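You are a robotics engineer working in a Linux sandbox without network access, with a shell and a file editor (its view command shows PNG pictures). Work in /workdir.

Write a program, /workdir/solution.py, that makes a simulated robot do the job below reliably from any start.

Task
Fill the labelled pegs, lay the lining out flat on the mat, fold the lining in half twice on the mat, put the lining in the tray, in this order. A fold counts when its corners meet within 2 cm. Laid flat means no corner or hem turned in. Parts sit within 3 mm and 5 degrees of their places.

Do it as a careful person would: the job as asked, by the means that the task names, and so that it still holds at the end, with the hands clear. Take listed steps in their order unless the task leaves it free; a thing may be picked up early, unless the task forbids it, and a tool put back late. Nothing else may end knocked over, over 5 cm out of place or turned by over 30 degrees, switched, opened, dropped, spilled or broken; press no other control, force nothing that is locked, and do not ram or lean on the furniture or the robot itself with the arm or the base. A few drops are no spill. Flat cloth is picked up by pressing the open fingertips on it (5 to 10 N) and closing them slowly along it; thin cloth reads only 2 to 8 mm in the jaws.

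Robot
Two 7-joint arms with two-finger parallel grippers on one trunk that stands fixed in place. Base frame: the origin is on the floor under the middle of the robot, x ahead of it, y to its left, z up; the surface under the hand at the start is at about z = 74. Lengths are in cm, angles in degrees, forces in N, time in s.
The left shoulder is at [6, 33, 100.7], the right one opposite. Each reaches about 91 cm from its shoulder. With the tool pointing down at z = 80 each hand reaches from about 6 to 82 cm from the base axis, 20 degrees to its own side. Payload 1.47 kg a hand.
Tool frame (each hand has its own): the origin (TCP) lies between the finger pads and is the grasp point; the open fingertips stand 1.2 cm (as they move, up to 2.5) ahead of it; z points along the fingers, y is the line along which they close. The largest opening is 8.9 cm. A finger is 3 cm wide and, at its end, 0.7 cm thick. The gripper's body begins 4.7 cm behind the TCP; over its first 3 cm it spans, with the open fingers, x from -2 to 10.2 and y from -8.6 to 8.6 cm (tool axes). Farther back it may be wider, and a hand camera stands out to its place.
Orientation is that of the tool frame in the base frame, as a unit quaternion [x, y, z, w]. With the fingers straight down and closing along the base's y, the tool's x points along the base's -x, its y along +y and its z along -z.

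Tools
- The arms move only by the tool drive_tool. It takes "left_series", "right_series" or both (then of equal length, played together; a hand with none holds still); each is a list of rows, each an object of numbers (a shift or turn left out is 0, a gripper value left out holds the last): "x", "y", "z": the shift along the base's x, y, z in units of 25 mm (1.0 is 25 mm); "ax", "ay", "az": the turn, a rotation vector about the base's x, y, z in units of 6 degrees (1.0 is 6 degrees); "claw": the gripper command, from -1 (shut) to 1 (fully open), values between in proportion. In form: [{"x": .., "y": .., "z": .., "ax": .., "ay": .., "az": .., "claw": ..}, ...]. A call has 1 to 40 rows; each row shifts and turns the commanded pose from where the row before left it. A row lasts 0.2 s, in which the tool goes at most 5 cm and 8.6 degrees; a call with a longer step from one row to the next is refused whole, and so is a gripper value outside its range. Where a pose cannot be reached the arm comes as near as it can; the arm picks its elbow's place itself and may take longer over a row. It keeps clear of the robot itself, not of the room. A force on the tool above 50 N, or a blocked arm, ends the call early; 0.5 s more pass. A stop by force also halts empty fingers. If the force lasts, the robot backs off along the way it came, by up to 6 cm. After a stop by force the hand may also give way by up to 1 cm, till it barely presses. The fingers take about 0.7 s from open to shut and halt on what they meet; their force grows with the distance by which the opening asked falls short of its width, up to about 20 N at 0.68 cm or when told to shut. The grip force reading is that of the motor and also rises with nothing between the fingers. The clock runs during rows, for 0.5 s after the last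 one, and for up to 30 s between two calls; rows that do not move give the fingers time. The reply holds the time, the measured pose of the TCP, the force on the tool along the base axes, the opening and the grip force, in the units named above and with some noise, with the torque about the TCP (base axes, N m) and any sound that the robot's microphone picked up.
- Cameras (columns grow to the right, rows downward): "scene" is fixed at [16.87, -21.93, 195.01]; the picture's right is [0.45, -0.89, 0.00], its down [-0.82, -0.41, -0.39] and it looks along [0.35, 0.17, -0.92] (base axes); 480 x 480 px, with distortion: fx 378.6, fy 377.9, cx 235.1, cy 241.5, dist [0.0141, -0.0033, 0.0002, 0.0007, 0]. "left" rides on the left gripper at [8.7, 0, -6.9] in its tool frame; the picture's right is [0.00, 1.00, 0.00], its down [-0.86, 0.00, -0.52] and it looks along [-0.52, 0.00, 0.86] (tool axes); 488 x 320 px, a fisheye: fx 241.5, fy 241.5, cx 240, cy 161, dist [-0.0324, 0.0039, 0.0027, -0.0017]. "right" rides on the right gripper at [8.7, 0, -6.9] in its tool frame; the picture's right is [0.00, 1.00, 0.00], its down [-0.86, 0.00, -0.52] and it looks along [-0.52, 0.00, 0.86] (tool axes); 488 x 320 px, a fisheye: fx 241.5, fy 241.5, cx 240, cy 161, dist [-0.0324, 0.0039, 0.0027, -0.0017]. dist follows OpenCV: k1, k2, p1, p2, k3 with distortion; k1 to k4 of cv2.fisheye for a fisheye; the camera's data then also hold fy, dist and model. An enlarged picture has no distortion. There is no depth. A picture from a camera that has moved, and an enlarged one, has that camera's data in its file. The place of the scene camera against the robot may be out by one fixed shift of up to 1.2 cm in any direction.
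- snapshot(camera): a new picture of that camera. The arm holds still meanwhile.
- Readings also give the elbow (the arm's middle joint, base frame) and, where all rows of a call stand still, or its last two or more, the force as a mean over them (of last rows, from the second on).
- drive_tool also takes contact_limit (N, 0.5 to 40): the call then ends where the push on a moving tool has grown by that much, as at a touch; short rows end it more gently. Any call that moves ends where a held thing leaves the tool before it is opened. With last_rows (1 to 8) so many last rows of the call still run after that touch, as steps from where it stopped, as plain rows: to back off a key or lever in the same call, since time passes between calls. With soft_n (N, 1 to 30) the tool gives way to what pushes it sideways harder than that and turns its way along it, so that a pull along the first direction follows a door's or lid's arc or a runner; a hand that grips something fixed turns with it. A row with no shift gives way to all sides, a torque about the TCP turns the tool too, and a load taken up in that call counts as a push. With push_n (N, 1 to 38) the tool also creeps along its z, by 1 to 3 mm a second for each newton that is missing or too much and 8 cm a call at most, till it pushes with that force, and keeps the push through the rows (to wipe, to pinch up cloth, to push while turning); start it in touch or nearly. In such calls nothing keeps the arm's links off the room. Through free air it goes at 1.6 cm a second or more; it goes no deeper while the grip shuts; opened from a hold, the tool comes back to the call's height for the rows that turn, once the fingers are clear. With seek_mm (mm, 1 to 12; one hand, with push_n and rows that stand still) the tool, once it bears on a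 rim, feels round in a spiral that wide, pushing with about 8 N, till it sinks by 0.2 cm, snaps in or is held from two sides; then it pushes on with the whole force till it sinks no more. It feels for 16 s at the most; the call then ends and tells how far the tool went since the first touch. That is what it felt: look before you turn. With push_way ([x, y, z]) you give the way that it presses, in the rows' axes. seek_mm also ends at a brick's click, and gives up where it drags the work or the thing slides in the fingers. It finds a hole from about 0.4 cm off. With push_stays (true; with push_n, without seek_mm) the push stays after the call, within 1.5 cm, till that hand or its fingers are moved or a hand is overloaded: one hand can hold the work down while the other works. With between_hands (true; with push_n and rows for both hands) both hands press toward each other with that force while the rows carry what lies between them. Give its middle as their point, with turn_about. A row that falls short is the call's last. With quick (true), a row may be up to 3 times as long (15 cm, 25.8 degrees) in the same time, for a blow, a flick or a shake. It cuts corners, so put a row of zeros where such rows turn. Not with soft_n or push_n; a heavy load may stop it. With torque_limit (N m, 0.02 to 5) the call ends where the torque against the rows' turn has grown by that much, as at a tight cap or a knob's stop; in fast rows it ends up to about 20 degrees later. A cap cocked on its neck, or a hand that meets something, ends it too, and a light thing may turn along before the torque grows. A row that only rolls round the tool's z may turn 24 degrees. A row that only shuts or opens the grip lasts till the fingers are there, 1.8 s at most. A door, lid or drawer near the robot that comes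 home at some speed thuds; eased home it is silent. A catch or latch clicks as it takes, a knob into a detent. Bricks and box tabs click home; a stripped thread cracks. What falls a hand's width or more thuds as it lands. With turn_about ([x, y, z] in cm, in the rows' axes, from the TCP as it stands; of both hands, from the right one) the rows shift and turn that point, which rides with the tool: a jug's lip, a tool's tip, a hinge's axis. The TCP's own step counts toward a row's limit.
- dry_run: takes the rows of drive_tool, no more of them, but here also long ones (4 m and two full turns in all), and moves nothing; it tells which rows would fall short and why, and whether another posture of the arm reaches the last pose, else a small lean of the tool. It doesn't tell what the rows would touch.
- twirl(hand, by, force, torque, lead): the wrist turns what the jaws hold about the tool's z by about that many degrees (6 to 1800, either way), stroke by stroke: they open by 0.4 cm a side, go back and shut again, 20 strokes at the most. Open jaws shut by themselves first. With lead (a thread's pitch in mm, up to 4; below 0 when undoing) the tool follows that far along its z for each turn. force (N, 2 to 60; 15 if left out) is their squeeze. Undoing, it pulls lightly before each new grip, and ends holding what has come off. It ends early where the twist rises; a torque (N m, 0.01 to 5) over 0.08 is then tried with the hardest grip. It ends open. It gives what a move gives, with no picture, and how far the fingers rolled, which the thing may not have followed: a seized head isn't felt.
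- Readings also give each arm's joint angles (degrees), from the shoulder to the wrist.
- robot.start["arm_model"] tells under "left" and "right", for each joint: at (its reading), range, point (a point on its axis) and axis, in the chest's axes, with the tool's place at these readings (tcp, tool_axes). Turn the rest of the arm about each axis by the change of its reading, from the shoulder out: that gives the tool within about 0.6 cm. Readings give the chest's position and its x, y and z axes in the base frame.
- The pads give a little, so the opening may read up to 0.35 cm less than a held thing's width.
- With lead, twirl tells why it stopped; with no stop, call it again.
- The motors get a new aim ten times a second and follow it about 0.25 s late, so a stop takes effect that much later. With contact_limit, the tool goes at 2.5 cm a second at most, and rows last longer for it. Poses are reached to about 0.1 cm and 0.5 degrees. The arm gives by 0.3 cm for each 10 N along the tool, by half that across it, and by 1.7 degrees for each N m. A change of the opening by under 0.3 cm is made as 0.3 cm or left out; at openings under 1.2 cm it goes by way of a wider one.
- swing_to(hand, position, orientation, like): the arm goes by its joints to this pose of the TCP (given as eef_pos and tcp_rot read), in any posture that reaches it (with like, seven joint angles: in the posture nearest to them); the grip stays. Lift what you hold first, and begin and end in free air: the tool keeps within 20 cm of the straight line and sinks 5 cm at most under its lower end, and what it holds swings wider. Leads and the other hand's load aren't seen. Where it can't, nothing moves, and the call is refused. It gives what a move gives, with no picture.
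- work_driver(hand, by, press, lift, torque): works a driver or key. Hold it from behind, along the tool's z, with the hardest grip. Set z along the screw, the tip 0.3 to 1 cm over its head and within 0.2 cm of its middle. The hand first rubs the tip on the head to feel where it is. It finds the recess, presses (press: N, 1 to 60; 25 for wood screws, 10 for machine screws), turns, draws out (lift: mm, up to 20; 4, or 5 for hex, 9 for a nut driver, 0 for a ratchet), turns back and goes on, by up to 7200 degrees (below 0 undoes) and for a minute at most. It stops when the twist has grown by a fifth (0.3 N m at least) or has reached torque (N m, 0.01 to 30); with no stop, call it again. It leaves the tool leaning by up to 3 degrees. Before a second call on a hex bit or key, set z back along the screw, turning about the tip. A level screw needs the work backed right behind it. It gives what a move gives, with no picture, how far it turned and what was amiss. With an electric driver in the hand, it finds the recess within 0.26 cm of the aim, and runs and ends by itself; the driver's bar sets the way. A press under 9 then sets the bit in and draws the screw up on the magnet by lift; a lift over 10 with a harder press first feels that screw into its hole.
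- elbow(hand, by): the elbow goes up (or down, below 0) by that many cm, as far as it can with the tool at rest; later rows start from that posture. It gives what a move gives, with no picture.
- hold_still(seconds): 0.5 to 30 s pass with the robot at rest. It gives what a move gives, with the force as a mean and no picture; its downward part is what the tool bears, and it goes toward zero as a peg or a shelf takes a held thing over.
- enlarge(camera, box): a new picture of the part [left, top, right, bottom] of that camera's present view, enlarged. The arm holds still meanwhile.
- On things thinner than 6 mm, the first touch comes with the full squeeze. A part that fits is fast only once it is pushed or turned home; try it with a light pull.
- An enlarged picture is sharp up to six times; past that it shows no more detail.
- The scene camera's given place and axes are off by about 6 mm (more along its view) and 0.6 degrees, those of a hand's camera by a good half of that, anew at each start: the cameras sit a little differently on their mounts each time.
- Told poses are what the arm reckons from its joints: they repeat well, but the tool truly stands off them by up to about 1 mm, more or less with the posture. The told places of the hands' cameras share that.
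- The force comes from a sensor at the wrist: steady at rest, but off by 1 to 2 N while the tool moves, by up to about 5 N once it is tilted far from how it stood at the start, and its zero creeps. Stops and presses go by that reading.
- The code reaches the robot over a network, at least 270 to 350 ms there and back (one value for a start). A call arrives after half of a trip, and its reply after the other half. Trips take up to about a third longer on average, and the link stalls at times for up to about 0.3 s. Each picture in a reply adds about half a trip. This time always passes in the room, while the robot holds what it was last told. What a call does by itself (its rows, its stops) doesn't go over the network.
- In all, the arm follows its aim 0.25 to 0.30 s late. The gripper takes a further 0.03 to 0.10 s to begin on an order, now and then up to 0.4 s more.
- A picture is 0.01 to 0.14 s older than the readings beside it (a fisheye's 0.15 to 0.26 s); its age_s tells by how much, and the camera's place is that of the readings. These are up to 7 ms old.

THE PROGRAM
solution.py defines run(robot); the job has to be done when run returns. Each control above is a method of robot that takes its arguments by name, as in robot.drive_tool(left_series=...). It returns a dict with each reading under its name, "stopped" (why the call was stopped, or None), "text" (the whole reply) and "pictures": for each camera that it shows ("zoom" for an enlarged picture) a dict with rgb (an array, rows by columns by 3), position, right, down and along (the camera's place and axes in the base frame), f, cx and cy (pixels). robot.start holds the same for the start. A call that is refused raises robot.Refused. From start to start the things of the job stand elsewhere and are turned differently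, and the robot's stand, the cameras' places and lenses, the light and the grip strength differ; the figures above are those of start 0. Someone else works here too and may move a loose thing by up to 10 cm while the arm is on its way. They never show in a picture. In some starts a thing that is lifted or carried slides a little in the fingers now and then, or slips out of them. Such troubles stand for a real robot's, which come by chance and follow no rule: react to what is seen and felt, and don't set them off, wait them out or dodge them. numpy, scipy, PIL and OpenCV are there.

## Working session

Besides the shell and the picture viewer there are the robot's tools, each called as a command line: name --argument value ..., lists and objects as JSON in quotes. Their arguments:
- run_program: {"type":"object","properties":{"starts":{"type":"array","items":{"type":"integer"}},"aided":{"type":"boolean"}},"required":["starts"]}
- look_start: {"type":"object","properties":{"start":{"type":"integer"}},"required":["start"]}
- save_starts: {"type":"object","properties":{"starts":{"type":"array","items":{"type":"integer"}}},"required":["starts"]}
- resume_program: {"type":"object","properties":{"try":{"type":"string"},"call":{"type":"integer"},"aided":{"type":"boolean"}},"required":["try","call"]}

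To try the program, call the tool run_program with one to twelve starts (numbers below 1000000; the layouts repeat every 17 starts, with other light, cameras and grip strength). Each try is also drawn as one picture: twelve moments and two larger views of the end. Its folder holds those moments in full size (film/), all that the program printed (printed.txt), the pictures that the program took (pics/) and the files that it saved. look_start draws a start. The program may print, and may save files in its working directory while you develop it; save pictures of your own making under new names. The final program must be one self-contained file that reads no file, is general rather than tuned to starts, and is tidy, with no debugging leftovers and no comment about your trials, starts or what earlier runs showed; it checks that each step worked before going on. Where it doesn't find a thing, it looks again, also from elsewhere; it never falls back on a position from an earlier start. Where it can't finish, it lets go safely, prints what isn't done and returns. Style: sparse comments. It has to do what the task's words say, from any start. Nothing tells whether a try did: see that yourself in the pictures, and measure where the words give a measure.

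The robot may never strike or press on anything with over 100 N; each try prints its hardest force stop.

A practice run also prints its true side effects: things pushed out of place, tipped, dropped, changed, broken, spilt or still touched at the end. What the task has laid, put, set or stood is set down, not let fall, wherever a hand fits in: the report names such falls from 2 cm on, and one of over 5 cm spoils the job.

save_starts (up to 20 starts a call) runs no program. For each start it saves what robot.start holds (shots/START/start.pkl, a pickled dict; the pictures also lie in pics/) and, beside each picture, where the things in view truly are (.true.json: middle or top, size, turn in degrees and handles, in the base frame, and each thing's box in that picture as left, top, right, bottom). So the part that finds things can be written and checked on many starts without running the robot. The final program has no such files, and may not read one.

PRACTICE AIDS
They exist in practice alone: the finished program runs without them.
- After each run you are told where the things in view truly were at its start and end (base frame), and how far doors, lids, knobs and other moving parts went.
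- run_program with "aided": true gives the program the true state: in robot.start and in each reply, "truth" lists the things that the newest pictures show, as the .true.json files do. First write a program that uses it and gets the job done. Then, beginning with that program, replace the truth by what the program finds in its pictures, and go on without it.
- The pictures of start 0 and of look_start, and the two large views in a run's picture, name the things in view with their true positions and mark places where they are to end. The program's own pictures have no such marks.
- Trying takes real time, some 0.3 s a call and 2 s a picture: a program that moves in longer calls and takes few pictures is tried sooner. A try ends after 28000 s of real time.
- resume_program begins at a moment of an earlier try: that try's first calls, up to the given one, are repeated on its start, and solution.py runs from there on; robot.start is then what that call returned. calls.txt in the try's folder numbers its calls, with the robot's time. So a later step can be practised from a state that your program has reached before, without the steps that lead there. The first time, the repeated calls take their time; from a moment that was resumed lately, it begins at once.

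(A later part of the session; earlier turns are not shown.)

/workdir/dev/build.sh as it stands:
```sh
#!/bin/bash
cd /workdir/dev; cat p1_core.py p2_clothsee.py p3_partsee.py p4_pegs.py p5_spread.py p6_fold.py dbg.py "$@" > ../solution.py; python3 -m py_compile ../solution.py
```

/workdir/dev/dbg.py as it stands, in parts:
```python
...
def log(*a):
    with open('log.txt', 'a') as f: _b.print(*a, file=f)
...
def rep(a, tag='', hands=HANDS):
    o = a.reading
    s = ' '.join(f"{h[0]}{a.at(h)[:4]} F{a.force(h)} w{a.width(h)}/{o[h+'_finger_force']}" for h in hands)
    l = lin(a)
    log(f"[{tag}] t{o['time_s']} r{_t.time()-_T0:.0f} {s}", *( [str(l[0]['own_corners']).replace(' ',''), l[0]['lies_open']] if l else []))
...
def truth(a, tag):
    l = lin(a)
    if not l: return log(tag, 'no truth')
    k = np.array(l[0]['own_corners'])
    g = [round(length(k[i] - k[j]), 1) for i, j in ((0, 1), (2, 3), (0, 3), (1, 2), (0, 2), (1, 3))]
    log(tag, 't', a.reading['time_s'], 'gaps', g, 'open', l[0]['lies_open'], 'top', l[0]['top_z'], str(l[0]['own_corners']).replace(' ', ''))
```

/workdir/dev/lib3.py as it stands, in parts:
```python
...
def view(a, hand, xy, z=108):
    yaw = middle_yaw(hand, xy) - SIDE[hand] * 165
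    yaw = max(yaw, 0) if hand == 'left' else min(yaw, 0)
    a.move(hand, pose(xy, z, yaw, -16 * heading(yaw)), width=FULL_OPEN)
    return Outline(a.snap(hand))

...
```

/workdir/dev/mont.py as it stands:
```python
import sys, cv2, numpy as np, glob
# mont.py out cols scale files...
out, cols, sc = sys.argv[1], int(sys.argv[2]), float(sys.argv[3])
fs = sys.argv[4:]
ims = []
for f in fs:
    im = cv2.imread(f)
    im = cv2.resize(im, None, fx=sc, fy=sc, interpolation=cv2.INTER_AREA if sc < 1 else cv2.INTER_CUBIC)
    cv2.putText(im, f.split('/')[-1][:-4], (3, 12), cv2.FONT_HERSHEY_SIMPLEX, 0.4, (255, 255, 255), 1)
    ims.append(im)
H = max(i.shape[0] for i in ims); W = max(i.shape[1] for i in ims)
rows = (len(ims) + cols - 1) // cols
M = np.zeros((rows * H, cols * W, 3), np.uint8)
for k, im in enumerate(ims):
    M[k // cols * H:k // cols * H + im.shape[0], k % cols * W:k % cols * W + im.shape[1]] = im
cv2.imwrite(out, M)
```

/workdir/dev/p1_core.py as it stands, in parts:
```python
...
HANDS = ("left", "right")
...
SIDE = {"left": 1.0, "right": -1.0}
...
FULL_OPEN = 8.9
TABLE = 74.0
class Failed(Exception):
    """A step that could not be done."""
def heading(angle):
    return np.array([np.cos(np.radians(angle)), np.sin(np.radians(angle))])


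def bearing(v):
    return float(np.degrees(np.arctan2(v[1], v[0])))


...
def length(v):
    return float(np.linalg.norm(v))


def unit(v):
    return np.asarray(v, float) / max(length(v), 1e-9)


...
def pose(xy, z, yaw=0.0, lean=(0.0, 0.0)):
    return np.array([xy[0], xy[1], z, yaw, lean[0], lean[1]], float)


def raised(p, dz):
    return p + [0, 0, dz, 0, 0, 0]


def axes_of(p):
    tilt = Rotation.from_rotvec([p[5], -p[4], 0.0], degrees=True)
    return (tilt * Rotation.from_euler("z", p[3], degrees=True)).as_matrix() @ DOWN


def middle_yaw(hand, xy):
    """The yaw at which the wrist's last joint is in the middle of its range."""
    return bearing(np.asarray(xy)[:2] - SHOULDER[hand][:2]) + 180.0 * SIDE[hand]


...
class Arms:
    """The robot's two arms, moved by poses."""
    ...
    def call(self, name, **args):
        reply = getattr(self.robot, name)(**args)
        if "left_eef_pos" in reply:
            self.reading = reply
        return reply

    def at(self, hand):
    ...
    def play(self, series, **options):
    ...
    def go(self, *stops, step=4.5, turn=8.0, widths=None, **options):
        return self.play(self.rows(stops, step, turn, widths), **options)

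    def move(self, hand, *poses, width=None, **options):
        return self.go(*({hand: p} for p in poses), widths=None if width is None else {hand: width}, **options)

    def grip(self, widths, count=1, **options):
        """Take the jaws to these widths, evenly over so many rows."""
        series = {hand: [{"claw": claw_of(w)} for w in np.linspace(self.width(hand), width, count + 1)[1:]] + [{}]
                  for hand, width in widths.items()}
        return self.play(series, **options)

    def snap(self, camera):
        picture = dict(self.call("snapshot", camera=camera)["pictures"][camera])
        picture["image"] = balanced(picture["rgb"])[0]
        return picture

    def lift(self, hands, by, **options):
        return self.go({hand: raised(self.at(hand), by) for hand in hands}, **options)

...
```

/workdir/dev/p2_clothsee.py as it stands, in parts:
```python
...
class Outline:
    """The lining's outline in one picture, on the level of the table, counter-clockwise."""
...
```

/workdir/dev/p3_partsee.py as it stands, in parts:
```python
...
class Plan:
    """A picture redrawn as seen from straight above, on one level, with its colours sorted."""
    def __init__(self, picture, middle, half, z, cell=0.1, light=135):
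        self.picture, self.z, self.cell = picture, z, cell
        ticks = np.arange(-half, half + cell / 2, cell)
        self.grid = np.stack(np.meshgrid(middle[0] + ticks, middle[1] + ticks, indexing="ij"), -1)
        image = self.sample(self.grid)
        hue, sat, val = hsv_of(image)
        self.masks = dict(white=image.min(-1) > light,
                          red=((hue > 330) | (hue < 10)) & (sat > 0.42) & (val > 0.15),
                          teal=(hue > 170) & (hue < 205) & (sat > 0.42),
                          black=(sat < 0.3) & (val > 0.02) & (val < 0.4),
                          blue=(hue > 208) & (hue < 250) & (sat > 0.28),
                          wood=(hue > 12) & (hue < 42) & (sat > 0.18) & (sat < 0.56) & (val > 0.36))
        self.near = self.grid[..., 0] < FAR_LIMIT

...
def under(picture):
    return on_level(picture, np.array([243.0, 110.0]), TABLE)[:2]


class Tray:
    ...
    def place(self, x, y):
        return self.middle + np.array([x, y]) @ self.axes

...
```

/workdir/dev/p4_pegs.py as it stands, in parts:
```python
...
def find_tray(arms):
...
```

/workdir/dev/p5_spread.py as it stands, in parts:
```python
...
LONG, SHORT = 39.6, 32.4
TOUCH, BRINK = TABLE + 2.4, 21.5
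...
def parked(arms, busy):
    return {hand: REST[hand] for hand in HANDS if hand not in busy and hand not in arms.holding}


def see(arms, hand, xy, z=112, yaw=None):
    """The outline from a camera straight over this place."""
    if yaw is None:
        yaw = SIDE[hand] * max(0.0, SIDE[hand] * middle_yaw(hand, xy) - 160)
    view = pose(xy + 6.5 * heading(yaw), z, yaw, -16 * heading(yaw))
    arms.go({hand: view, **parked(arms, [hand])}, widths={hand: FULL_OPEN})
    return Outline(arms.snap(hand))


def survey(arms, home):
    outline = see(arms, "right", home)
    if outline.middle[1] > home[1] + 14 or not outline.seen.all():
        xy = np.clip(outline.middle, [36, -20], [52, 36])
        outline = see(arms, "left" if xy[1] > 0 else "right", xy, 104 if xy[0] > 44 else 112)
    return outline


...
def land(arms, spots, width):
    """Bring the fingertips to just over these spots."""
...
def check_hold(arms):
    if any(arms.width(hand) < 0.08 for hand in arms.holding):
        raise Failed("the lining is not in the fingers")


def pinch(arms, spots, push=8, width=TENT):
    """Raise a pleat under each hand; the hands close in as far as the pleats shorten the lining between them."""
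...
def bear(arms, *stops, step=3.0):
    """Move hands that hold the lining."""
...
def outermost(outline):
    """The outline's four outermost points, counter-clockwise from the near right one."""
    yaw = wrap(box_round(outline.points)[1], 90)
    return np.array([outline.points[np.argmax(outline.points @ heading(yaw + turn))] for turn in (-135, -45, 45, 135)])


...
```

```bash
cd /workdir; cp dev/p6_fold.py dev/old_p6.py; python3 - <<'E'
s=open('dev/p3_partsee.py').read()
s=s.replace("""                          blue=(hue > 208)""","""                          green=(hue > 120) & (hue < 175) & (sat > 0.18),
                          blue=(hue > 208)""")
open('dev/p3_partsee.py','w').write(s)
s=open('dev/p5_spread.py').read()
s=s.replace('''def see(arms, hand, xy, z=112, yaw=None):
    """The outline from a camera straight over this place."""
    if yaw is None:
        yaw = SIDE[hand] * max(0.0, SIDE[hand] * middle_yaw(hand, xy) - 160)
''','''def see(arms, hand, xy, z=112, turn=0):
    """The outline from a camera straight over this place."""
    yaw = SIDE[hand] * (turn + max(0.0, SIDE[hand] * middle_yaw(hand, xy) - 160))
''')
open('dev/p5_spread.py','w').write(s)
E
cat > dev/p6_fold.py <<'E'


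# ---------------------------------------------------------------- folding the lining

LANE, RIM, OVERHANG, BITE, TIP = 45.0, 2.0, 3.0, 2.2, 2.3


def left_edge(picture):
    """The y of the table's left edge, which lies a rim's width beyond the mat."""
    plan = Plan(picture, [LANE, under(picture)[1] + 20], 26, TABLE, 0.2)
    green = ndimage.binary_opening(plan.masks["green"], iterations=2)
    ends = np.where(green, plan.grid[..., 1], -np.inf).max(1)
    return np.percentile(ends[abs(plan.grid[:, 0, 0] - LANE) < 14], 80) + RIM


def measure(arms, hand, xy, z=112):
    """The outermost corners and the table's edge as the mean of two opposite views, which cancels the camera's errors."""
    views = [see(arms, hand, np.asarray(xy), z, turn) for turn in (0, 180)]
    log('  views', [(round(v.area), round(left_edge(v.picture), 1)) for v in views])
    return np.mean([outermost(view) for view in views], axis=0), np.mean([left_edge(view.picture) for view in views])


def sides_of(corners):
    return np.linalg.norm(corners - np.roll(corners, -1, 0), axis=1)


def fold_first(arms, home):
    """Pinch a crest along the middle, lift it until both halves hang free and draw them out on the mat."""
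    corners, _ = measure(arms, "right", home)
    log('flat', str(corners).replace('\n', ''), sides_of(corners)); truth(arms, 'FLAT')
    right, left = corners[:2].mean(0), corners[2:].mean(0)
    way = unit(left - right)
    arms.holding = dict.fromkeys(HANDS, 0)
    pinch(arms, {"left": pose(left - 3 * way, TOUCH, bearing(way) + 180),
                 "right": pose(right + 3 * way, TOUCH, bearing(way) - 180)})
    gap, free = length(arms.at("left")[:2] - arms.at("right")[:2]), TABLE + 0.7 + SHORT / 2

    def stop(x, z, lean=0.0):
        return {hand: pose(home + [x, SIDE[hand] * gap / 2], z, 90 + 180 * SIDE[hand], [-lean, 0]) for hand in HANDS}

    bear(arms, {hand: raised(arms.at(hand), 8) for hand in HANDS}, stop(-12.5, free + 2), step=2.5)
    bear(arms, stop(-7, free - 0.7), stop(-0.5, free - 5.2, 14), stop(7, TABLE + 6, 35), stop(9.5, TABLE + 3.9, 35), step=2)
    arms.grip(dict.fromkeys(HANDS, 3))
    arms.holding.clear()
    arms.go(stop(12, TABLE + 8, 35), stop(9.5, TABLE + 14), step=2)
    truth(arms, 'FOLD1')


def slide_over_edge(arms, near):
    """Press on the folded lining and slide it until its left end overhangs the table's edge."""
    corners, edge = measure(arms, "left", near, 106)
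    for _ in range(3):
        end, way = corners[2:].mean(0), unit(corners[2:].mean(0) - corners[:2].mean(0))
        log('piece', str(corners).replace('\n', ''), sides_of(corners), 'edge', round(edge, 1)); truth(arms, 'SLIDE')
        if abs(end[1] - edge - OVERHANG) < 0.6 and abs(bearing(way) - 90) < 4:
            return end, way
        start = end - (OVERHANG + 6.5) * way
        land(arms, {"left": pose(start, TOUCH, bearing(way) + 90)}, 6)
        z = arms.at("left")[2]
        rows = arms.rows([{"left": pose([LANE, y], z, 180)} for y in (min(start[1] + 6, edge - 6.5), edge - 6.5)], 1.5, 3)
        arms.play({"left": [{}] * 4 + rows["left"]}, push_n=4)
        rep(arms, 'slid', ['left'])
        arms.lift(["left"], 5)
        corners, edge = measure(arms, "left", [LANE, edge - 10], 102)
    raise Failed("the lining does not slide to the table's edge")


def tips_at(xy, z, way, lean):
    """The pose with the fingertips at this point, closing along `way` and leaning along it."""
    p = pose(xy, z, bearing(way) + 90, lean * way)
    p[:3] -= TIP * axes_of(p)[:, 2]
    return p


def take_by_faces(arms, end, way):
    def stop(out, z, lean=-60):
        return tips_at(end + out * way, TABLE + z, way, lean)

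    arms.move("left", stop(3, 10, -30), stop(3.5, 1.5), width=3.4)
    rep(arms, 'before', ['left']); log(arms.at('left'), arms.reading['left_joint angles'])
    arms.call('enlarge', camera='left', box=[150, 70, 340, 260])
    arms.move("left", stop(1.5, 0.3), stop(-BITE, 0.1), step=0.6, contact_limit=4)
    arms.call('enlarge', camera='left', box=[150, 70, 340, 260])
    arms.grip({"left": 0}, 4)
    arms.holding = {"left": 0}
    rep(arms, 'faces', ['left'])
    arms.call('enlarge', camera='left', box=[150, 70, 340, 260])
    check_hold(arms)


def fold_second(arms, home):
    """Carry the strip's left end over onto its right end."""
    end, way = slide_over_edge(arms, home + [2, 14])
    take_by_faces(arms, end, way)
    half = LONG / 2 - BITE

    def stop(run, z, lean):
        return {"left": tips_at(end - (BITE + run) * way, TABLE + z, way, lean)}

    bear(arms, stop(1.5, 4, -50), stop(half / 2, half / 2 + 1.5, -25), stop(half, half - 0.5, 0), step=2)
    rep(arms, 'apex', ['left']); arms.snap('scene'); arms.snap('left')
    bear(arms, stop(1.5 * half, half / 2 + 1.5, 25), stop(2 * half - 1.8, 4.5, 42), step=2)
    rep(arms, 'near', ['left']); arms.snap('scene'); arms.snap('left')
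    bear(arms, stop(2 * half, 1.5, 45), step=1)
    rep(arms, 'down', ['left']); arms.snap('left')
    arms.grip({"left": 1.6})
    arms.holding.clear()
    arms.go(stop(2 * half + 3.5, 3.5, 45), stop(2 * half + 3.5, 12, 20), step=1.5)
    truth(arms, 'FOLD2')


def put_in_tray(arms, home):
    """Lift the folded lining by its crest, let its lower end down into the well and lay it out there."""
    tray = find_tray(arms)
    end, way = slide_over_edge(arms, [LANE, home[1] + 30])
    take_by_faces(arms, end, way)
    hang = LONG / 2 - BITE
    bear(arms, {"left": tips_at(end - 4 * way, TABLE + 6, way, -50)}, {"left": tips_at(end - 15 * way, TABLE + hang + 5, way, -30)}, step=2)
    rep(arms, 'hang', ['left']); arms.snap('scene')
    way = tray.axes[1]

    def stop(y, z, lean):
        return {"left": tips_at(tray.place(-3.8, y), TABLE + 0.5 + z, way, -lean)}

    arms.move("right", pose([30, -60], 104, -40))
    bear(arms, stop(20, hang + 5, 40), stop(-7, hang + 4, 55), step=3)
    rep(arms, 'over', ['left']); arms.snap('scene')
    bear(arms, stop(-7, hang + 0.5, 55), stop(-4, hang - 2.5, 55), stop(6, 4.5, 40), stop(hang - LONG / 4 + 0.5, 1.6, 35), step=1.5)
    rep(arms, 'laid', ['left']); arms.snap('scene')
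    arms.grip({"left": 2.0})
    arms.holding.clear()
    arms.go(stop(hang - LONG / 4 + 3, 5.5, 35), stop(hang - LONG / 4 + 5, 14, 20), step=1.5)
    see(arms, "right", tray.well, 100)
    truth(arms, 'TRAY')
E
cat > dev/e34.py <<'E'
def run(robot):
    a = Arms(robot)
    home = np.array([40.0, 4.5])
    try:
        log('CLOTH', a.reading['time_s'])
        fold_second(a, home)
        put_in_tray(a, home)
    except Failed as e:
        log('FAILED', e)
        print('FAILED', e)
        a.snap('scene')
    print(a.reading['time_s'], round(_t.time()-_T0))
E
dev/build.sh e34.py
```

```text
(no output)
```

resume_program --try "049_start4" --call 203 --aided true

```text
start 4: the program ran to its end; ended at 512 s after 29 calls; force stops 0; side effects: none; picture: runs/053_start4/film.png
truly, at the start (base frame, cm): spool of red thread middle [26.7, 31.0, 77.3], turned 154.0 degrees; roll of teal binding middle [32.2, 24.8, 75.8], turned 177.0 degrees; roll of black webbing middle [35.0, 35.3, 75.8], turned -101.0 degrees; lining middle [48.8, 28.2, 76.0], its own corners [[46.3, 34.2, 74.1], [39.2, 22.3, 75.5], [59.5, 27.4, 74.1], [50.2, 40.6, 74.1]], 27% lying open; mat top [54.5, 2.0, 74.0], turned -90.0 degrees; tray top [37.7, -32.0, 74.5], turned -90.0 degrees; trimmings board middle [30.0, 35.5, 74.4], turned -90.0 degrees; tray middle [41.5, -32.0, 76.5], turned -90.0 degrees; leaflet middle [75.9, -5.5, 87.3], turned -78.0 degrees
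truly, at the end (base frame, cm): spool of red thread middle [52.8, -23.9, 79.3], turned 155.0 degrees; roll of teal binding middle [52.9, -32.1, 77.8], turned -176.0 degrees; roll of black webbing middle [52.8, -40.3, 78.0], turned -99.0 degrees; lining middle [43.9, 42.7, 73.5], its own corners [[37.2, 57.1, 67.3], [35.1, 24.0, 74.3], [35.5, 24.0, 74.1], [37.3, 56.3, 67.1]], 44% lying open; mat top [54.5, 2.0, 74.0], turned -90.0 degrees; tray top [37.7, -32.0, 74.5], turned -90.0 degrees; tray middle [41.5, -32.0, 76.5], turned -90.0 degrees; trimmings board middle [29.4, 46.1, 74.4], turned -91.0 degrees; teal cord lock barrel middle [56.0, -64.5, 76.4], turned -90.0 degrees; red cord lock barrel middle [62.0, -64.5, 76.4], turned -90.0 degrees; barrel block middle [62.0, -64.5, 74.6], turned -90.0 degrees; black cord lock barrel middle [68.0, -64.5, 76.4], turned -90.0 degrees
FAILED the lining does not slide to the table's edge
510.9 158
```

```bash
cd /workdir; cat runs/053_start4/log.txt | cut -c1-260; python3 dev/mont.py tmp/m.png 3 1 $(ls runs/053_start4/pics/*_left.png | head -6)
```

```text
CLOTH 434.4
  views [(681, np.float64(56.4)), (685, np.float64(56.7))]
piece [[ 30.7 -16.6] [ 46.8 -17. ] [ 46.6  23.7] [ 30.2  23.8]] [16.1 40.7 16.4 40.4] edge 56.6
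SLIDE t 446.0 gaps [39.6, 39.6, 0.2, 0.5, 39.5, 39.7] open 0.5 top 75.2 [[30.6,23.7,74.2],[30.6,-15.9,74.3],[31.0,-15.8,74.1],[30.8,23.8,74.1]]
[slid] t457.8 r50 l[ 45.1  50.2  76.3 179.8] F[ 0.2 -0.6  3. ] w6.02/0.1 [[37.1,58.4,71.8],[35.3,19.7,74.3],[35.7,19.8,74.1],[37.2,58.2,71.5]] 0.5
  views [(581, np.float64(55.5)), (646, np.float64(56.6))]
piece [[39.6 19. ] [51.7 18.1] [52.6 57.9] [36.8 56.7]] [12.2 39.8 15.8 37.9] edge 56.0
SLIDE t 469.9 gaps [38.5, 38.2, 0.4, 0.5, 38.4, 38.4] open 0.5 top 75.0 [[37.1,58.1,71.6],[35.3,19.7,74.3],[35.7,19.8,74.1],[37.2,57.9,71.3]]
[slid] t478.0 r92 l[ 45.   49.6  76.3 180.1] F[-0.1 -1.2  5.1] w6.05/0.8 [[37.4,57.0,69.4],[35.3,21.4,74.3],[35.7,21.5,74.1],[37.5,56.6,69.2]] 0.47
  views [(566, np.float64(55.6)), (614, np.float64(56.6))]
piece [[38.9 20.6] [51.7 19.8] [53.2 56.6] [36.8 56.6]] [12.8 36.8 16.4 36.1] edge 56.1
SLIDE t 490.9 gaps [36.2, 35.7, 0.5, 0.5, 36.0, 35.8] open 0.48 top 75.0 [[37.4,57.2,69.5],[35.3,21.4,74.3],[35.7,21.5,74.1],[37.5,56.8,69.2]]
[slid] t498.7 r132 l[ 45.   49.6  76.3 180.1] F[ 0.7 -0.6  3.5] w6.02/0.0 [[37.3,56.9,67.3],[35.1,24.0,74.3],[35.5,24.0,74.1],[37.3,55.9,67.1]] 0.44
  views [(534, np.float64(55.6)), (571, np.float64(56.7))]
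FAILED the lining does not slide to the table's edge
```

View /workdir/tmp/m.png

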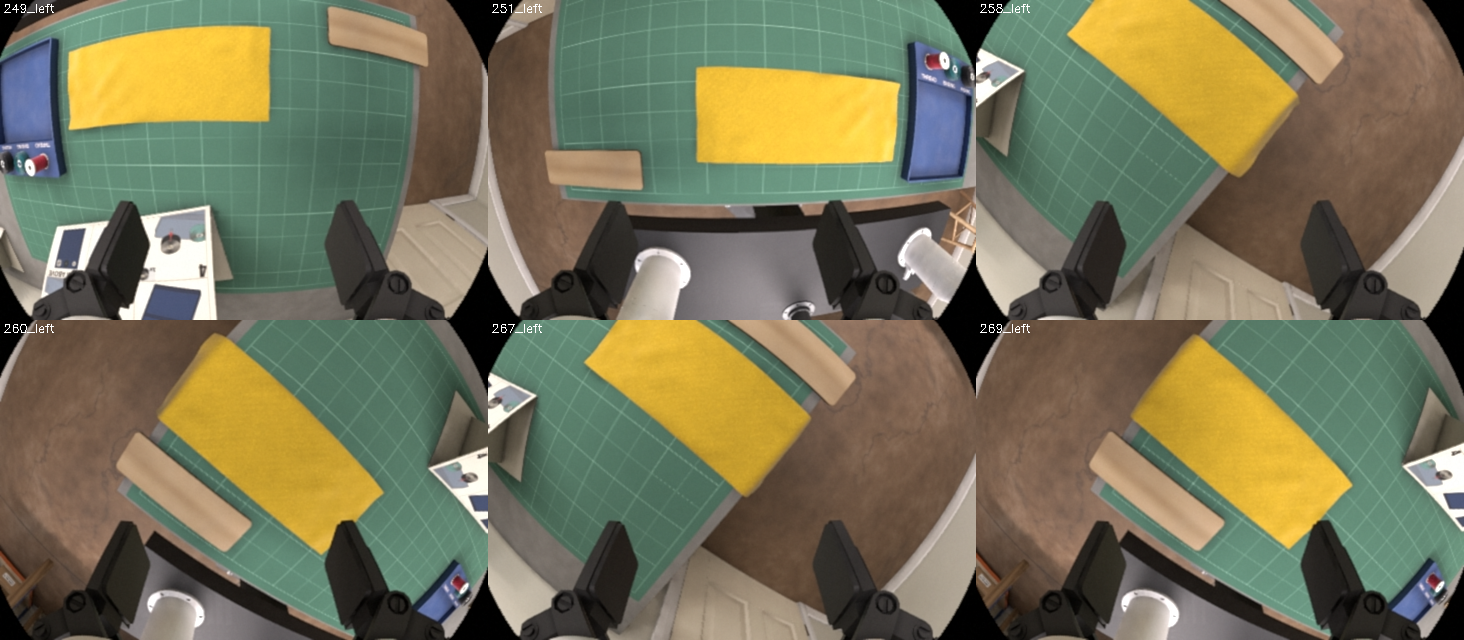

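```bash
cd /workdir; python3 - <<'E'
s=open('dev/p5_spread.py').read()
a=s.index('def see('); b=s.index('def survey(')
s=s[:a]+'''def look_down(arms, hand, xy, z, turned=False):
    """A picture from a camera straight over this place, with the hand as usual or turned half round."""
    mid = middle_yaw(hand, xy)
    yaw = 180.0 * SIDE[hand] if turned else float(np.clip(360 * round(mid / 360), mid - 168, mid + 168))
    view = pose(xy + 6.5 * heading(yaw), z, yaw, -16 * heading(yaw))
    arms.go({hand: view, **parked(arms, [hand])}, widths={hand: FULL_OPEN})
    return arms.snap(hand)


def see(arms, hand, xy, z=112):
    return Outline(look_down(arms, hand, xy, z))


'''+s[b:]
open('dev/p5_spread.py','w').write(s)
s=open('dev/p6_fold.py').read()
a=s.index('LANE, RIM'); b=s.index('def sides_of(')
s=s[:a]+'''LANE, RIM, OVERHANG, BITE, TIP = 45.0, 2.0, 2.6, 2.0, 2.3


def find_edge(arms, home):
    """The y of the table's left edge, which lies a rim's width beyond the mat."""
    found = []
    for turned in (False, True):
        picture = look_down(arms, "left", np.array([LANE, home[1] + 49]), 100, turned)
        plan = Plan(picture, picture["position"][:2], 16, TABLE, 0.1)
        green = ndimage.binary_opening(plan.masks["green"], iterations=3)
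        found.append(np.median(np.where(green, plan.grid[..., 1], -np.inf).max(1)[100:220]))
    log('edge', found)
    return np.mean(found) + RIM


def measure(arms, hand, xy, z=112):
    """The outermost corners as the mean of two opposite views, which cancels the camera's errors."""
    return np.mean([outermost(Outline(look_down(arms, hand, np.asarray(xy), z, turned))) for turned in (False, True)], axis=0)


'''+s[b:]
s=s.replace('corners, _ = measure(arms, "right", home)','corners = measure(arms, "right", home)')
a=s.index('def slide_over_edge('); b=s.index('def tips_at(')
s=s[:a]+'''def slide_over_edge(arms, corners, edge, size):
    """Press on the folded lining and slide it until its left end overhangs the table's edge."""
    end, way = corners[2:].mean(0), unit(corners[2:].mean(0) - corners[:2].mean(0))
    for _ in range(3):
        start = end - (OVERHANG + 6) * way
        land(arms, {"left": pose(start, TOUCH, bearing(way) + 90)}, 6)
        z = arms.at("left")[2]
        rows = arms.rows([{"left": pose([LANE, y], z, 180)} for y in (min(start[1] + 6, edge - 6), edge - 6)], 1.5, 3)
        arms.play({"left": [{}] * 4 + rows["left"]}, push_n=4)
        rep(arms, 'slid', ['left'])
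        arms.lift(["left"], 5)
        corners = measure(arms, "left", [LANE, edge + OVERHANG - size + 4], 106)
        way = unit(corners[2:].mean(0) - corners[:2].mean(0))
        end = corners[:2].mean(0) + size * way
        log('piece', str(corners).replace('\\n', ''), sides_of(corners), 'end', end); truth(arms, 'SLIDE')
        if abs(end[1] - edge - OVERHANG) < 0.7 and abs(bearing(way) - 90) < 4:
            return end, way
    raise Failed("the lining does not slide to the table's edge")


'''+s[b:]
s=s.replace("def stop(out, z, lean=-60):","def stop(out, z, lean=-75):")
s=s.replace('''arms.move("left", stop(3, 10, -30), stop(3.5, 1.5), width=3.4)''','''arms.move("left", stop(3, 10, -30), stop(3, 0), width=4.4)''')
s=s.replace('''stop(1.5, 0.3), stop(-BITE, 0.1), step=0.6''','''stop(0.5, -0.4), stop(-BITE, -0.1), step=0.6''')
s=s.replace('''def fold_second(arms, home):''','''def fold_second(arms, home, edge):''')
s=s.replace('''slide_over_edge(arms, home + [2, 14])''','''slide_over_edge(arms, measure(arms, "left", home + [2, 16], 106), edge, LONG)''')
s=s.replace('''def put_in_tray(arms, home):''','''def put_in_tray(arms, home, edge):''')
s=s.replace('''slide_over_edge(arms, [LANE, home[1] + 30])''','''slide_over_edge(arms, measure(arms, "left", [LANE, edge - 24], 100), edge, LONG / 2)''')
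s=s.replace("stop(1.5, 4, -50), stop(half / 2, half / 2 + 1.5, -25)","stop(1, 4, -55), stop(half / 2, half / 2 + 1.5, -25)")
open('dev/p6_fold.py','w').write(s)
s=open('dev/e34.py').read()
s=s.replace("        fold_second(a, home)\n        put_in_tray(a, home)","        edge = find_edge(a, home)\n        fold_second(a, home, edge)\n        put_in_tray(a, home, edge)")
open('dev/e34.py','w').write(s)
E
dev/build.sh e34.py
```

```text
(no output)
```

resume_program --try "049_start4" --call 203 --aided true

```text
start 4: the program ran to its end; ended at 601 s after 64 calls; force stops 0; side effects: none; picture: runs/054_start4/film.png
truly, at the start (base frame, cm): spool of red thread middle [26.7, 31.0, 77.3], turned 154.0 degrees; roll of teal binding middle [32.2, 24.8, 75.8], turned 177.0 degrees; roll of black webbing middle [35.0, 35.3, 75.8], turned -101.0 degrees; lining middle [48.8, 28.2, 76.0], its own corners [[46.3, 34.2, 74.1], [39.2, 22.3, 75.5], [59.5, 27.4, 74.1], [50.2, 40.6, 74.1]], 27% lying open; mat top [54.5, 2.0, 74.0], turned -90.0 degrees; tray top [37.7, -32.0, 74.5], turned -90.0 degrees; trimmings board middle [30.0, 35.5, 74.4], turned -90.0 degrees; tray middle [41.5, -32.0, 76.5], turned -90.0 degrees; leaflet middle [75.9, -5.5, 87.3], turned -78.0 degrees
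truly, at the end (base frame, cm): spool of red thread middle [52.8, -23.9, 79.3], turned 155.0 degrees; roll of teal binding middle [52.9, -32.1, 77.8], turned -176.0 degrees; roll of black webbing middle [52.8, -40.3, 78.0], turned -99.0 degrees; lining middle [37.5, -31.4, 76.0], its own corners [[32.1, -40.3, 74.6], [32.4, -38.1, 74.6], [32.8, -37.3, 74.6], [30.2, -40.7, 75.1]], 21% lying open; mat top [54.5, 2.0, 74.0], turned -90.0 degrees; tray top [37.7, -32.0, 74.5], turned -90.0 degrees; tray middle [41.5, -32.0, 76.5], turned -90.0 degrees; trimmings board middle [29.4, 46.1, 74.4], turned -91.0 degrees; teal cord lock barrel middle [56.0, -64.5, 76.4], turned -90.0 degrees; red cord lock barrel middle [62.0, -64.5, 76.4], turned -90.0 degrees; barrel block middle [62.0, -64.5, 74.6], turned -90.0 degrees
600.1 450
```

```bash
cd /workdir; cat runs/054_start4/log.txt | cut -c1-260; ls runs/054_start4/pics/*.png | xargs -n1 basename | tr '\n' ' '; python3 dev/mont.py tmp/m.png 4 0.8 $(ls runs/054_start4/pics/*.png | tail -n +7)
```

```text
CLOTH 434.4
edge [np.float64(53.81999999999994), np.float64(54.21999999999994)]
[slid] t475.3 r71 l[ 45.   50.   76.2 180.3] F[ 0.4 -1.4  5.2] w6.05/0.9 [[36.9,58.2,73.4],[36.3,18.7,74.3],[36.7,18.7,74.1],[37.0,58.1,73.1]] 0.52
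piece [[36.1 18.7] [52.5 18.6] [52.3 57.7] [36.6 57.6]] [16.4 39.2 15.6 38.9] end [44.4 58.2]
SLIDE t 488.4 gaps [39.5, 39.4, 0.4, 0.5, 39.4, 39.5] open 0.52 top 74.9 [[36.8,58.2,73.4],[36.3,18.7,74.3],[36.7,18.8,74.1],[37.0,58.2,73.1]]
[before] t493.2 r101 l[ 44.5  63.3  74.5 180.3] F[ 0.  -0.2 -1.9] w4.35/0.1 [[36.8,58.2,73.4],[36.3,18.7,74.3],[36.7,18.8,74.1],[37.0,58.2,73.1]] 0.52
[ 44.5  63.3  74.5 180.3  -0.1 -75.2] [-59.9, 83.3, 8.3, 39.9, 32.3, 121.0, -54.1]
[faces] t499.9 r117 l[ 44.5  58.4  74.7 179.3] F[ 0.1 -0.2 -0.3] w0.29/27.7 [[36.9,58.4,74.0],[36.3,18.7,74.3],[36.7,18.8,74.1],[37.1,58.4,73.5]] 0.52
[apex] t504.6 r142 l[ 44.4  38.5  93.5 180.1] F[0.3 0.4 0.2] w0.29/27.9 [[36.8,38.6,92.8],[36.3,18.7,74.3],[36.7,18.8,74.1],[37.0,39.9,93.0]] 0.29
[near] t509.3 r167 l[ 44.3  20.9  80.2 179.9] F[0.6 0.2 0.5] w0.29/28.4 [[37.2,19.8,78.0],[36.3,18.7,74.3],[36.7,18.8,74.1],[37.3,20.0,78.2]] 0.27
[down] t512.2 r182 l[ 44.4  19.   77.1 179.6] F[0.5 0.5 0.9] w0.29/28.2 [[36.9,18.5,75.4],[36.3,18.7,74.4],[36.7,18.8,74.1],[37.0,18.5,75.7]] 0.26
FOLD2 t 517.2 gaps [0.7, 0.7, 0.3, 0.5, 0.5, 0.8] open 0.26 top 75.8 [[36.8,18.4,74.3],[36.2,18.7,74.3],[36.7,18.8,74.1],[36.8,18.3,74.6]]
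[slid] t541.7 r241 l[ 45.1  50.   76.4 180.3] F[ 0.  -1.   3.3] w6.02/0.1 [[37.3,38.9,74.3],[36.8,39.2,74.3],[37.2,39.2,74.1],[37.3,38.8,74.6]] 0.26
piece [[36.5 39.1] [53.2 38.9] [53.5 58.4] [36.5 58.8]] [16.6 19.6 16.9 19.7] end [45.  58.8]
SLIDE t 554.7 gaps [0.6, 0.6, 0.3, 0.4, 0.4, 0.7] open 0.26 top 75.6 [[37.3,38.9,74.3],[36.8,39.2,74.3],[37.2,39.2,74.1],[37.3,38.8,74.6]]
[before] t559.2 r267 l[ 44.8  64.   74.6 179.6] F[ 0.1  0.1 -1.2] w4.45/0.0 [[37.3,38.9,74.3],[36.8,39.2,74.3],[37.2,39.2,74.1],[37.3,38.8,74.6]] 0.26
[ 44.8  64.   74.6 179.6  -0.9 -74.7] [-62.9, 93.1, 27.8, 24.4, 16.7, 125.2, -45.7]
[faces] t570.7 r308 l[ 45.3  59.   74.7 179.1] F[0.  0.4 1.9] w0.64/14.7 [[37.3,39.0,74.3],[36.8,39.3,74.3],[37.2,39.4,74.1],[37.3,39.1,74.6]] 0.26
[hang] t575.1 r333 l[ 44.8  44.9  98.5 179.4] F[ 0.1  0.5 -0.8] w0.48/28.2 [[40.0,44.6,78.2],[41.2,46.0,78.1],[42.0,47.1,78.5],[38.8,43.7,78.6]] 0.07
[over] t584.5 r382 l[ 37.  -37.7  97.6 180.3] F[ 0.2  0.1 -1.2] w0.48/28.6 [[32.7,-42.7,78.2],[32.8,-41.6,78.0],[33.6,-40.5,78.1],[31.9,-43.0,78.9]] 0.09
[laid] t589.8 r414 l[ 37.1 -22.8  78.2 180.2] F[0.6 0.2 2.1] w0.48/27.4 [[32.2,-40.4,74.6],[32.3,-38.3,74.6],[32.9,-37.3,74.6],[30.2,-40.8,75.1]] 0.21
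TRAY t 600.1 gaps [2.2, 4.3, 2.0, 0.9, 3.1, 3.4] open 0.21 top 78.3 [[32.1,-40.3,74.6],[32.4,-38.1,74.6],[32.8,-37.3,74.6],[30.2,-40.7,75.1]]
247_right.png 250_left.png 252_left.png 255_left.png 257_left.png 264_left.png 266_left.png 268_zoom.png 270_zoom.png 272_zoom.png 274_scene.png 275_left.png 277_scene.png 278_left.png 280_left.png 284_right.png 286_left.png 288_left.png 295_left.png 297_left.png 299_zoom.png 301_zoom.png 304_zoom.png 306_scene.png 309_scene.png 311_scene.png 315_right.png 
```

View /workdir/tmp/m.png

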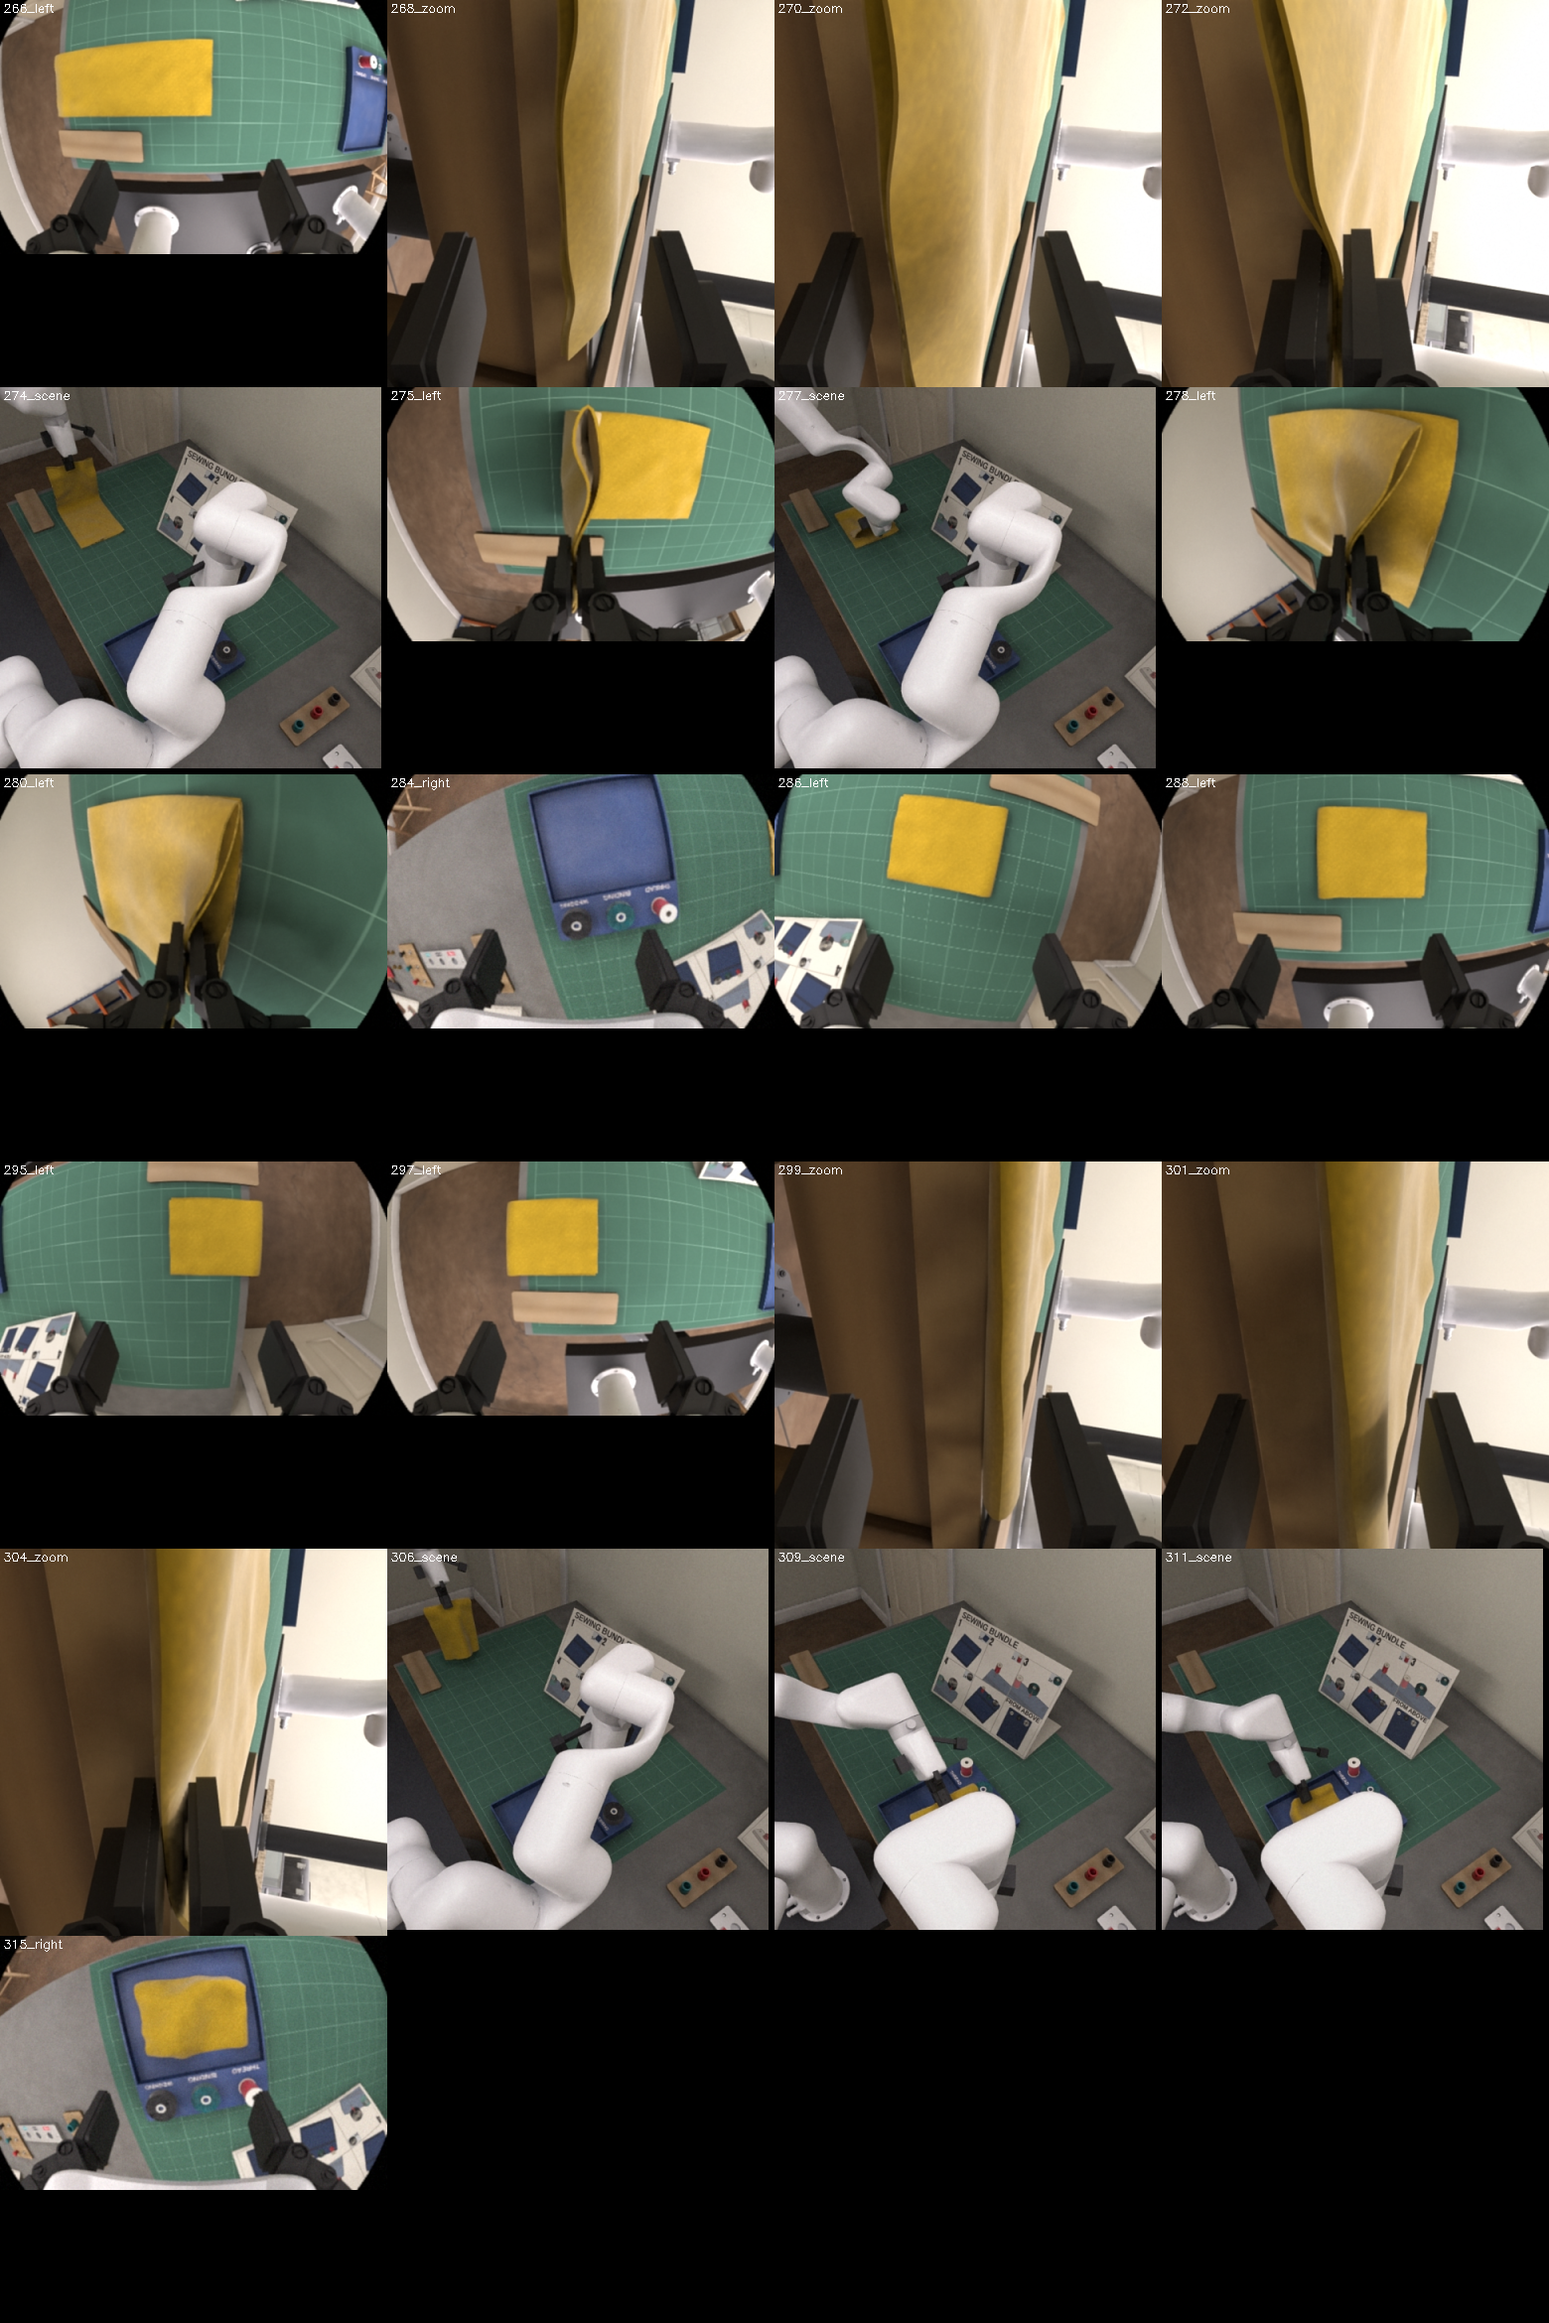

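```bash
cd /workdir; grep -n "517\.\|51[0-9]\.[0-9] s" runs/054_start4/calls.txt; python3 - <<'E'
s=open('dev/p6_fold.py').read()
a=s.index('def slide_over_edge('); b=s.index('def tips_at(')
s=s[:a]+'''def slide(arms, spot, *stops):
    """Press on the folded lining with the open left hand and slide it through these places and yaws."""
    land(arms, {"left": spot}, 7)
    z = arms.at("left")[2]
    rows = arms.rows([{"left": pose(xy, z, yaw)} for xy, yaw in stops], 1.5, 5.5)
    arms.play({"left": [{}] * 3 + rows["left"]}, push_n=4)
    rep(arms, 'slid', ['left'])
    arms.lift(["left"], 5)


def long_way(corners):
    return unit(corners[2:].mean(0) - corners[:2].mean(0))


def slide_over_edge(arms, corners, edge, size):
    """Slide the folded lining until its left end overhangs the table's edge; returns that end and its direction."""
    end, way = corners[2:].mean(0), long_way(corners)
    for _ in range(3):
        start = end - (OVERHANG + 6.5) * way
        slide(arms, pose(start, TOUCH, bearing(way) + 90),
              ([LANE, min(start[1] + 6, edge - 6.5)], 180), ([LANE, edge - 6.5], 180))
        corners = measure(arms, "left", [LANE, edge + OVERHANG - size + 4], 106)
        way = long_way(corners)
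        end = corners[:2].mean(0) + size * way
        log('piece', str(corners).replace('\\n', ''), sides_of(corners), 'end', end); truth(arms, 'SLIDE')
        if abs(end[1] - edge - OVERHANG) < 0.7 and abs(bearing(way) - 90) < 4:
            return end, way
    raise Failed("the lining does not slide to the table's edge")


'''+s[b:]
a=s.index('def put_in_tray(')
s=s[:a]+'''def put_in_tray(arms, home, edge):
    """Take the four open ends together, let the crest down into the well and lay the lining out there."""
    tray = find_tray(arms)
    corners = measure(arms, "left", [LANE, edge - 27], 100)
    spot = np.array([LANE, edge - 31])
    slide(arms, pose(corners.mean(0), TOUCH, bearing(long_way(corners))), (spot, 110), (spot, 270))
    truth(arms, 'TURNED')
    end, way = slide_over_edge(arms, measure(arms, "left", spot, 100), edge, LONG / 2)
    take_by_faces(arms, end, way)
    hang = LONG / 2 - BITE
    bear(arms, {"left": tips_at(end - 2 * way, TABLE + 6, way, -60)}, {"left": tips_at(end - 15 * way, TABLE + hang + 5, way, -45)}, step=2)
    rep(arms, 'hang', ['left']); arms.snap('left')
    way = tray.axes[1]

    def stop(y, z, lean):
        return {"left": tips_at(tray.place(-3.8, y), TABLE + 0.5 + z, way, -lean)}

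    arms.move("right", pose([30, -60], 104, -40))
    bear(arms, stop(20, hang + 5, 55), stop(-6, hang + 3.5, 65), step=3)
    rep(arms, 'over', ['left']); arms.snap('left')
    bear(arms, stop(-6, hang, 65), stop(-2.5, hang - 2, 65), stop(3, 11, 60), step=1.5)
    rep(arms, 'half', ['left']); arms.snap('left')
    bear(arms, stop(7, 5, 45), stop(8, 1.6, 38), step=1.5)
    rep(arms, 'laid', ['left']); arms.snap('left')
    arms.grip({"left": 2.0})
    arms.holding.clear()
    arms.go(stop(10.5, 5, 38), stop(13, 14, 20), step=1.5)
    see(arms, "right", tray.well, 100)
    truth(arms, 'TRAY')
'''
open('dev/p6_fold.py','w').write(s)
s=open('dev/e34.py').read()
s=s.replace("        edge = find_edge(a, home)\n        fold_second(a, home, edge)\n","        edge = 56.0\n")
open('dev/e35.py','w').write(s)
E
dev/build.sh e35.py
```

```text
232:232 510.3 s snapshot
233:233 512.2 s drive_tool
234:234 512.5 s snapshot
235:235 514.2 s drive_tool
236:236 517.2 s drive_tool
```

resume_program --try "054_start4" --call 236 --aided true

```text
start 4: the program ran to its end; ended at 626 s after 39 calls; force stops 0; side effects: none; picture: runs/055_start4/film.png
truly, at the start (base frame, cm): spool of red thread middle [26.7, 31.0, 77.3], turned 154.0 degrees; roll of teal binding middle [32.2, 24.8, 75.8], turned 177.0 degrees; roll of black webbing middle [35.0, 35.3, 75.8], turned -101.0 degrees; lining middle [48.8, 28.2, 76.0], its own corners [[46.3, 34.2, 74.1], [39.2, 22.3, 75.5], [59.5, 27.4, 74.1], [50.2, 40.6, 74.1]], 27% lying open; mat top [54.5, 2.0, 74.0], turned -90.0 degrees; tray top [37.7, -32.0, 74.5], turned -90.0 degrees; trimmings board middle [30.0, 35.5, 74.4], turned -90.0 degrees; tray middle [41.5, -32.0, 76.5], turned -90.0 degrees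; leaflet middle [75.9, -5.5, 87.3], turned -78.0 degrees
truly, at the end (base frame, cm): spool of red thread middle [52.8, -23.9, 79.3], turned 155.0 degrees; roll of teal binding middle [52.9, -32.1, 77.8], turned -176.0 degrees; roll of black webbing middle [52.8, -40.3, 78.0], turned -99.0 degrees; lining middle [45.6, 47.4, 74.4], its own corners [[53.6, 56.6, 74.3], [54.1, 56.3, 74.3], [53.7, 56.2, 74.1], [53.5, 56.7, 74.6]], 26% lying open; mat top [54.5, 2.0, 74.0], turned -90.0 degrees; tray top [37.7, -32.0, 74.5], turned -90.0 degrees; tray middle [41.5, -32.0, 76.5], turned -90.0 degrees; trimmings board middle [29.4, 46.1, 74.4], turned -91.0 degrees; teal cord lock barrel middle [56.0, -64.5, 76.4], turned -90.0 degrees; red cord lock barrel middle [62.0, -64.5, 76.4], turned -90.0 degrees; barrel block middle [62.0, -64.5, 74.6], turned -90.0 degrees; black cord lock barrel middle [68.0, -64.5, 76.4], turned -90.0 degrees
FAILED the lining does not slide to the table's edge
624.3 367
```

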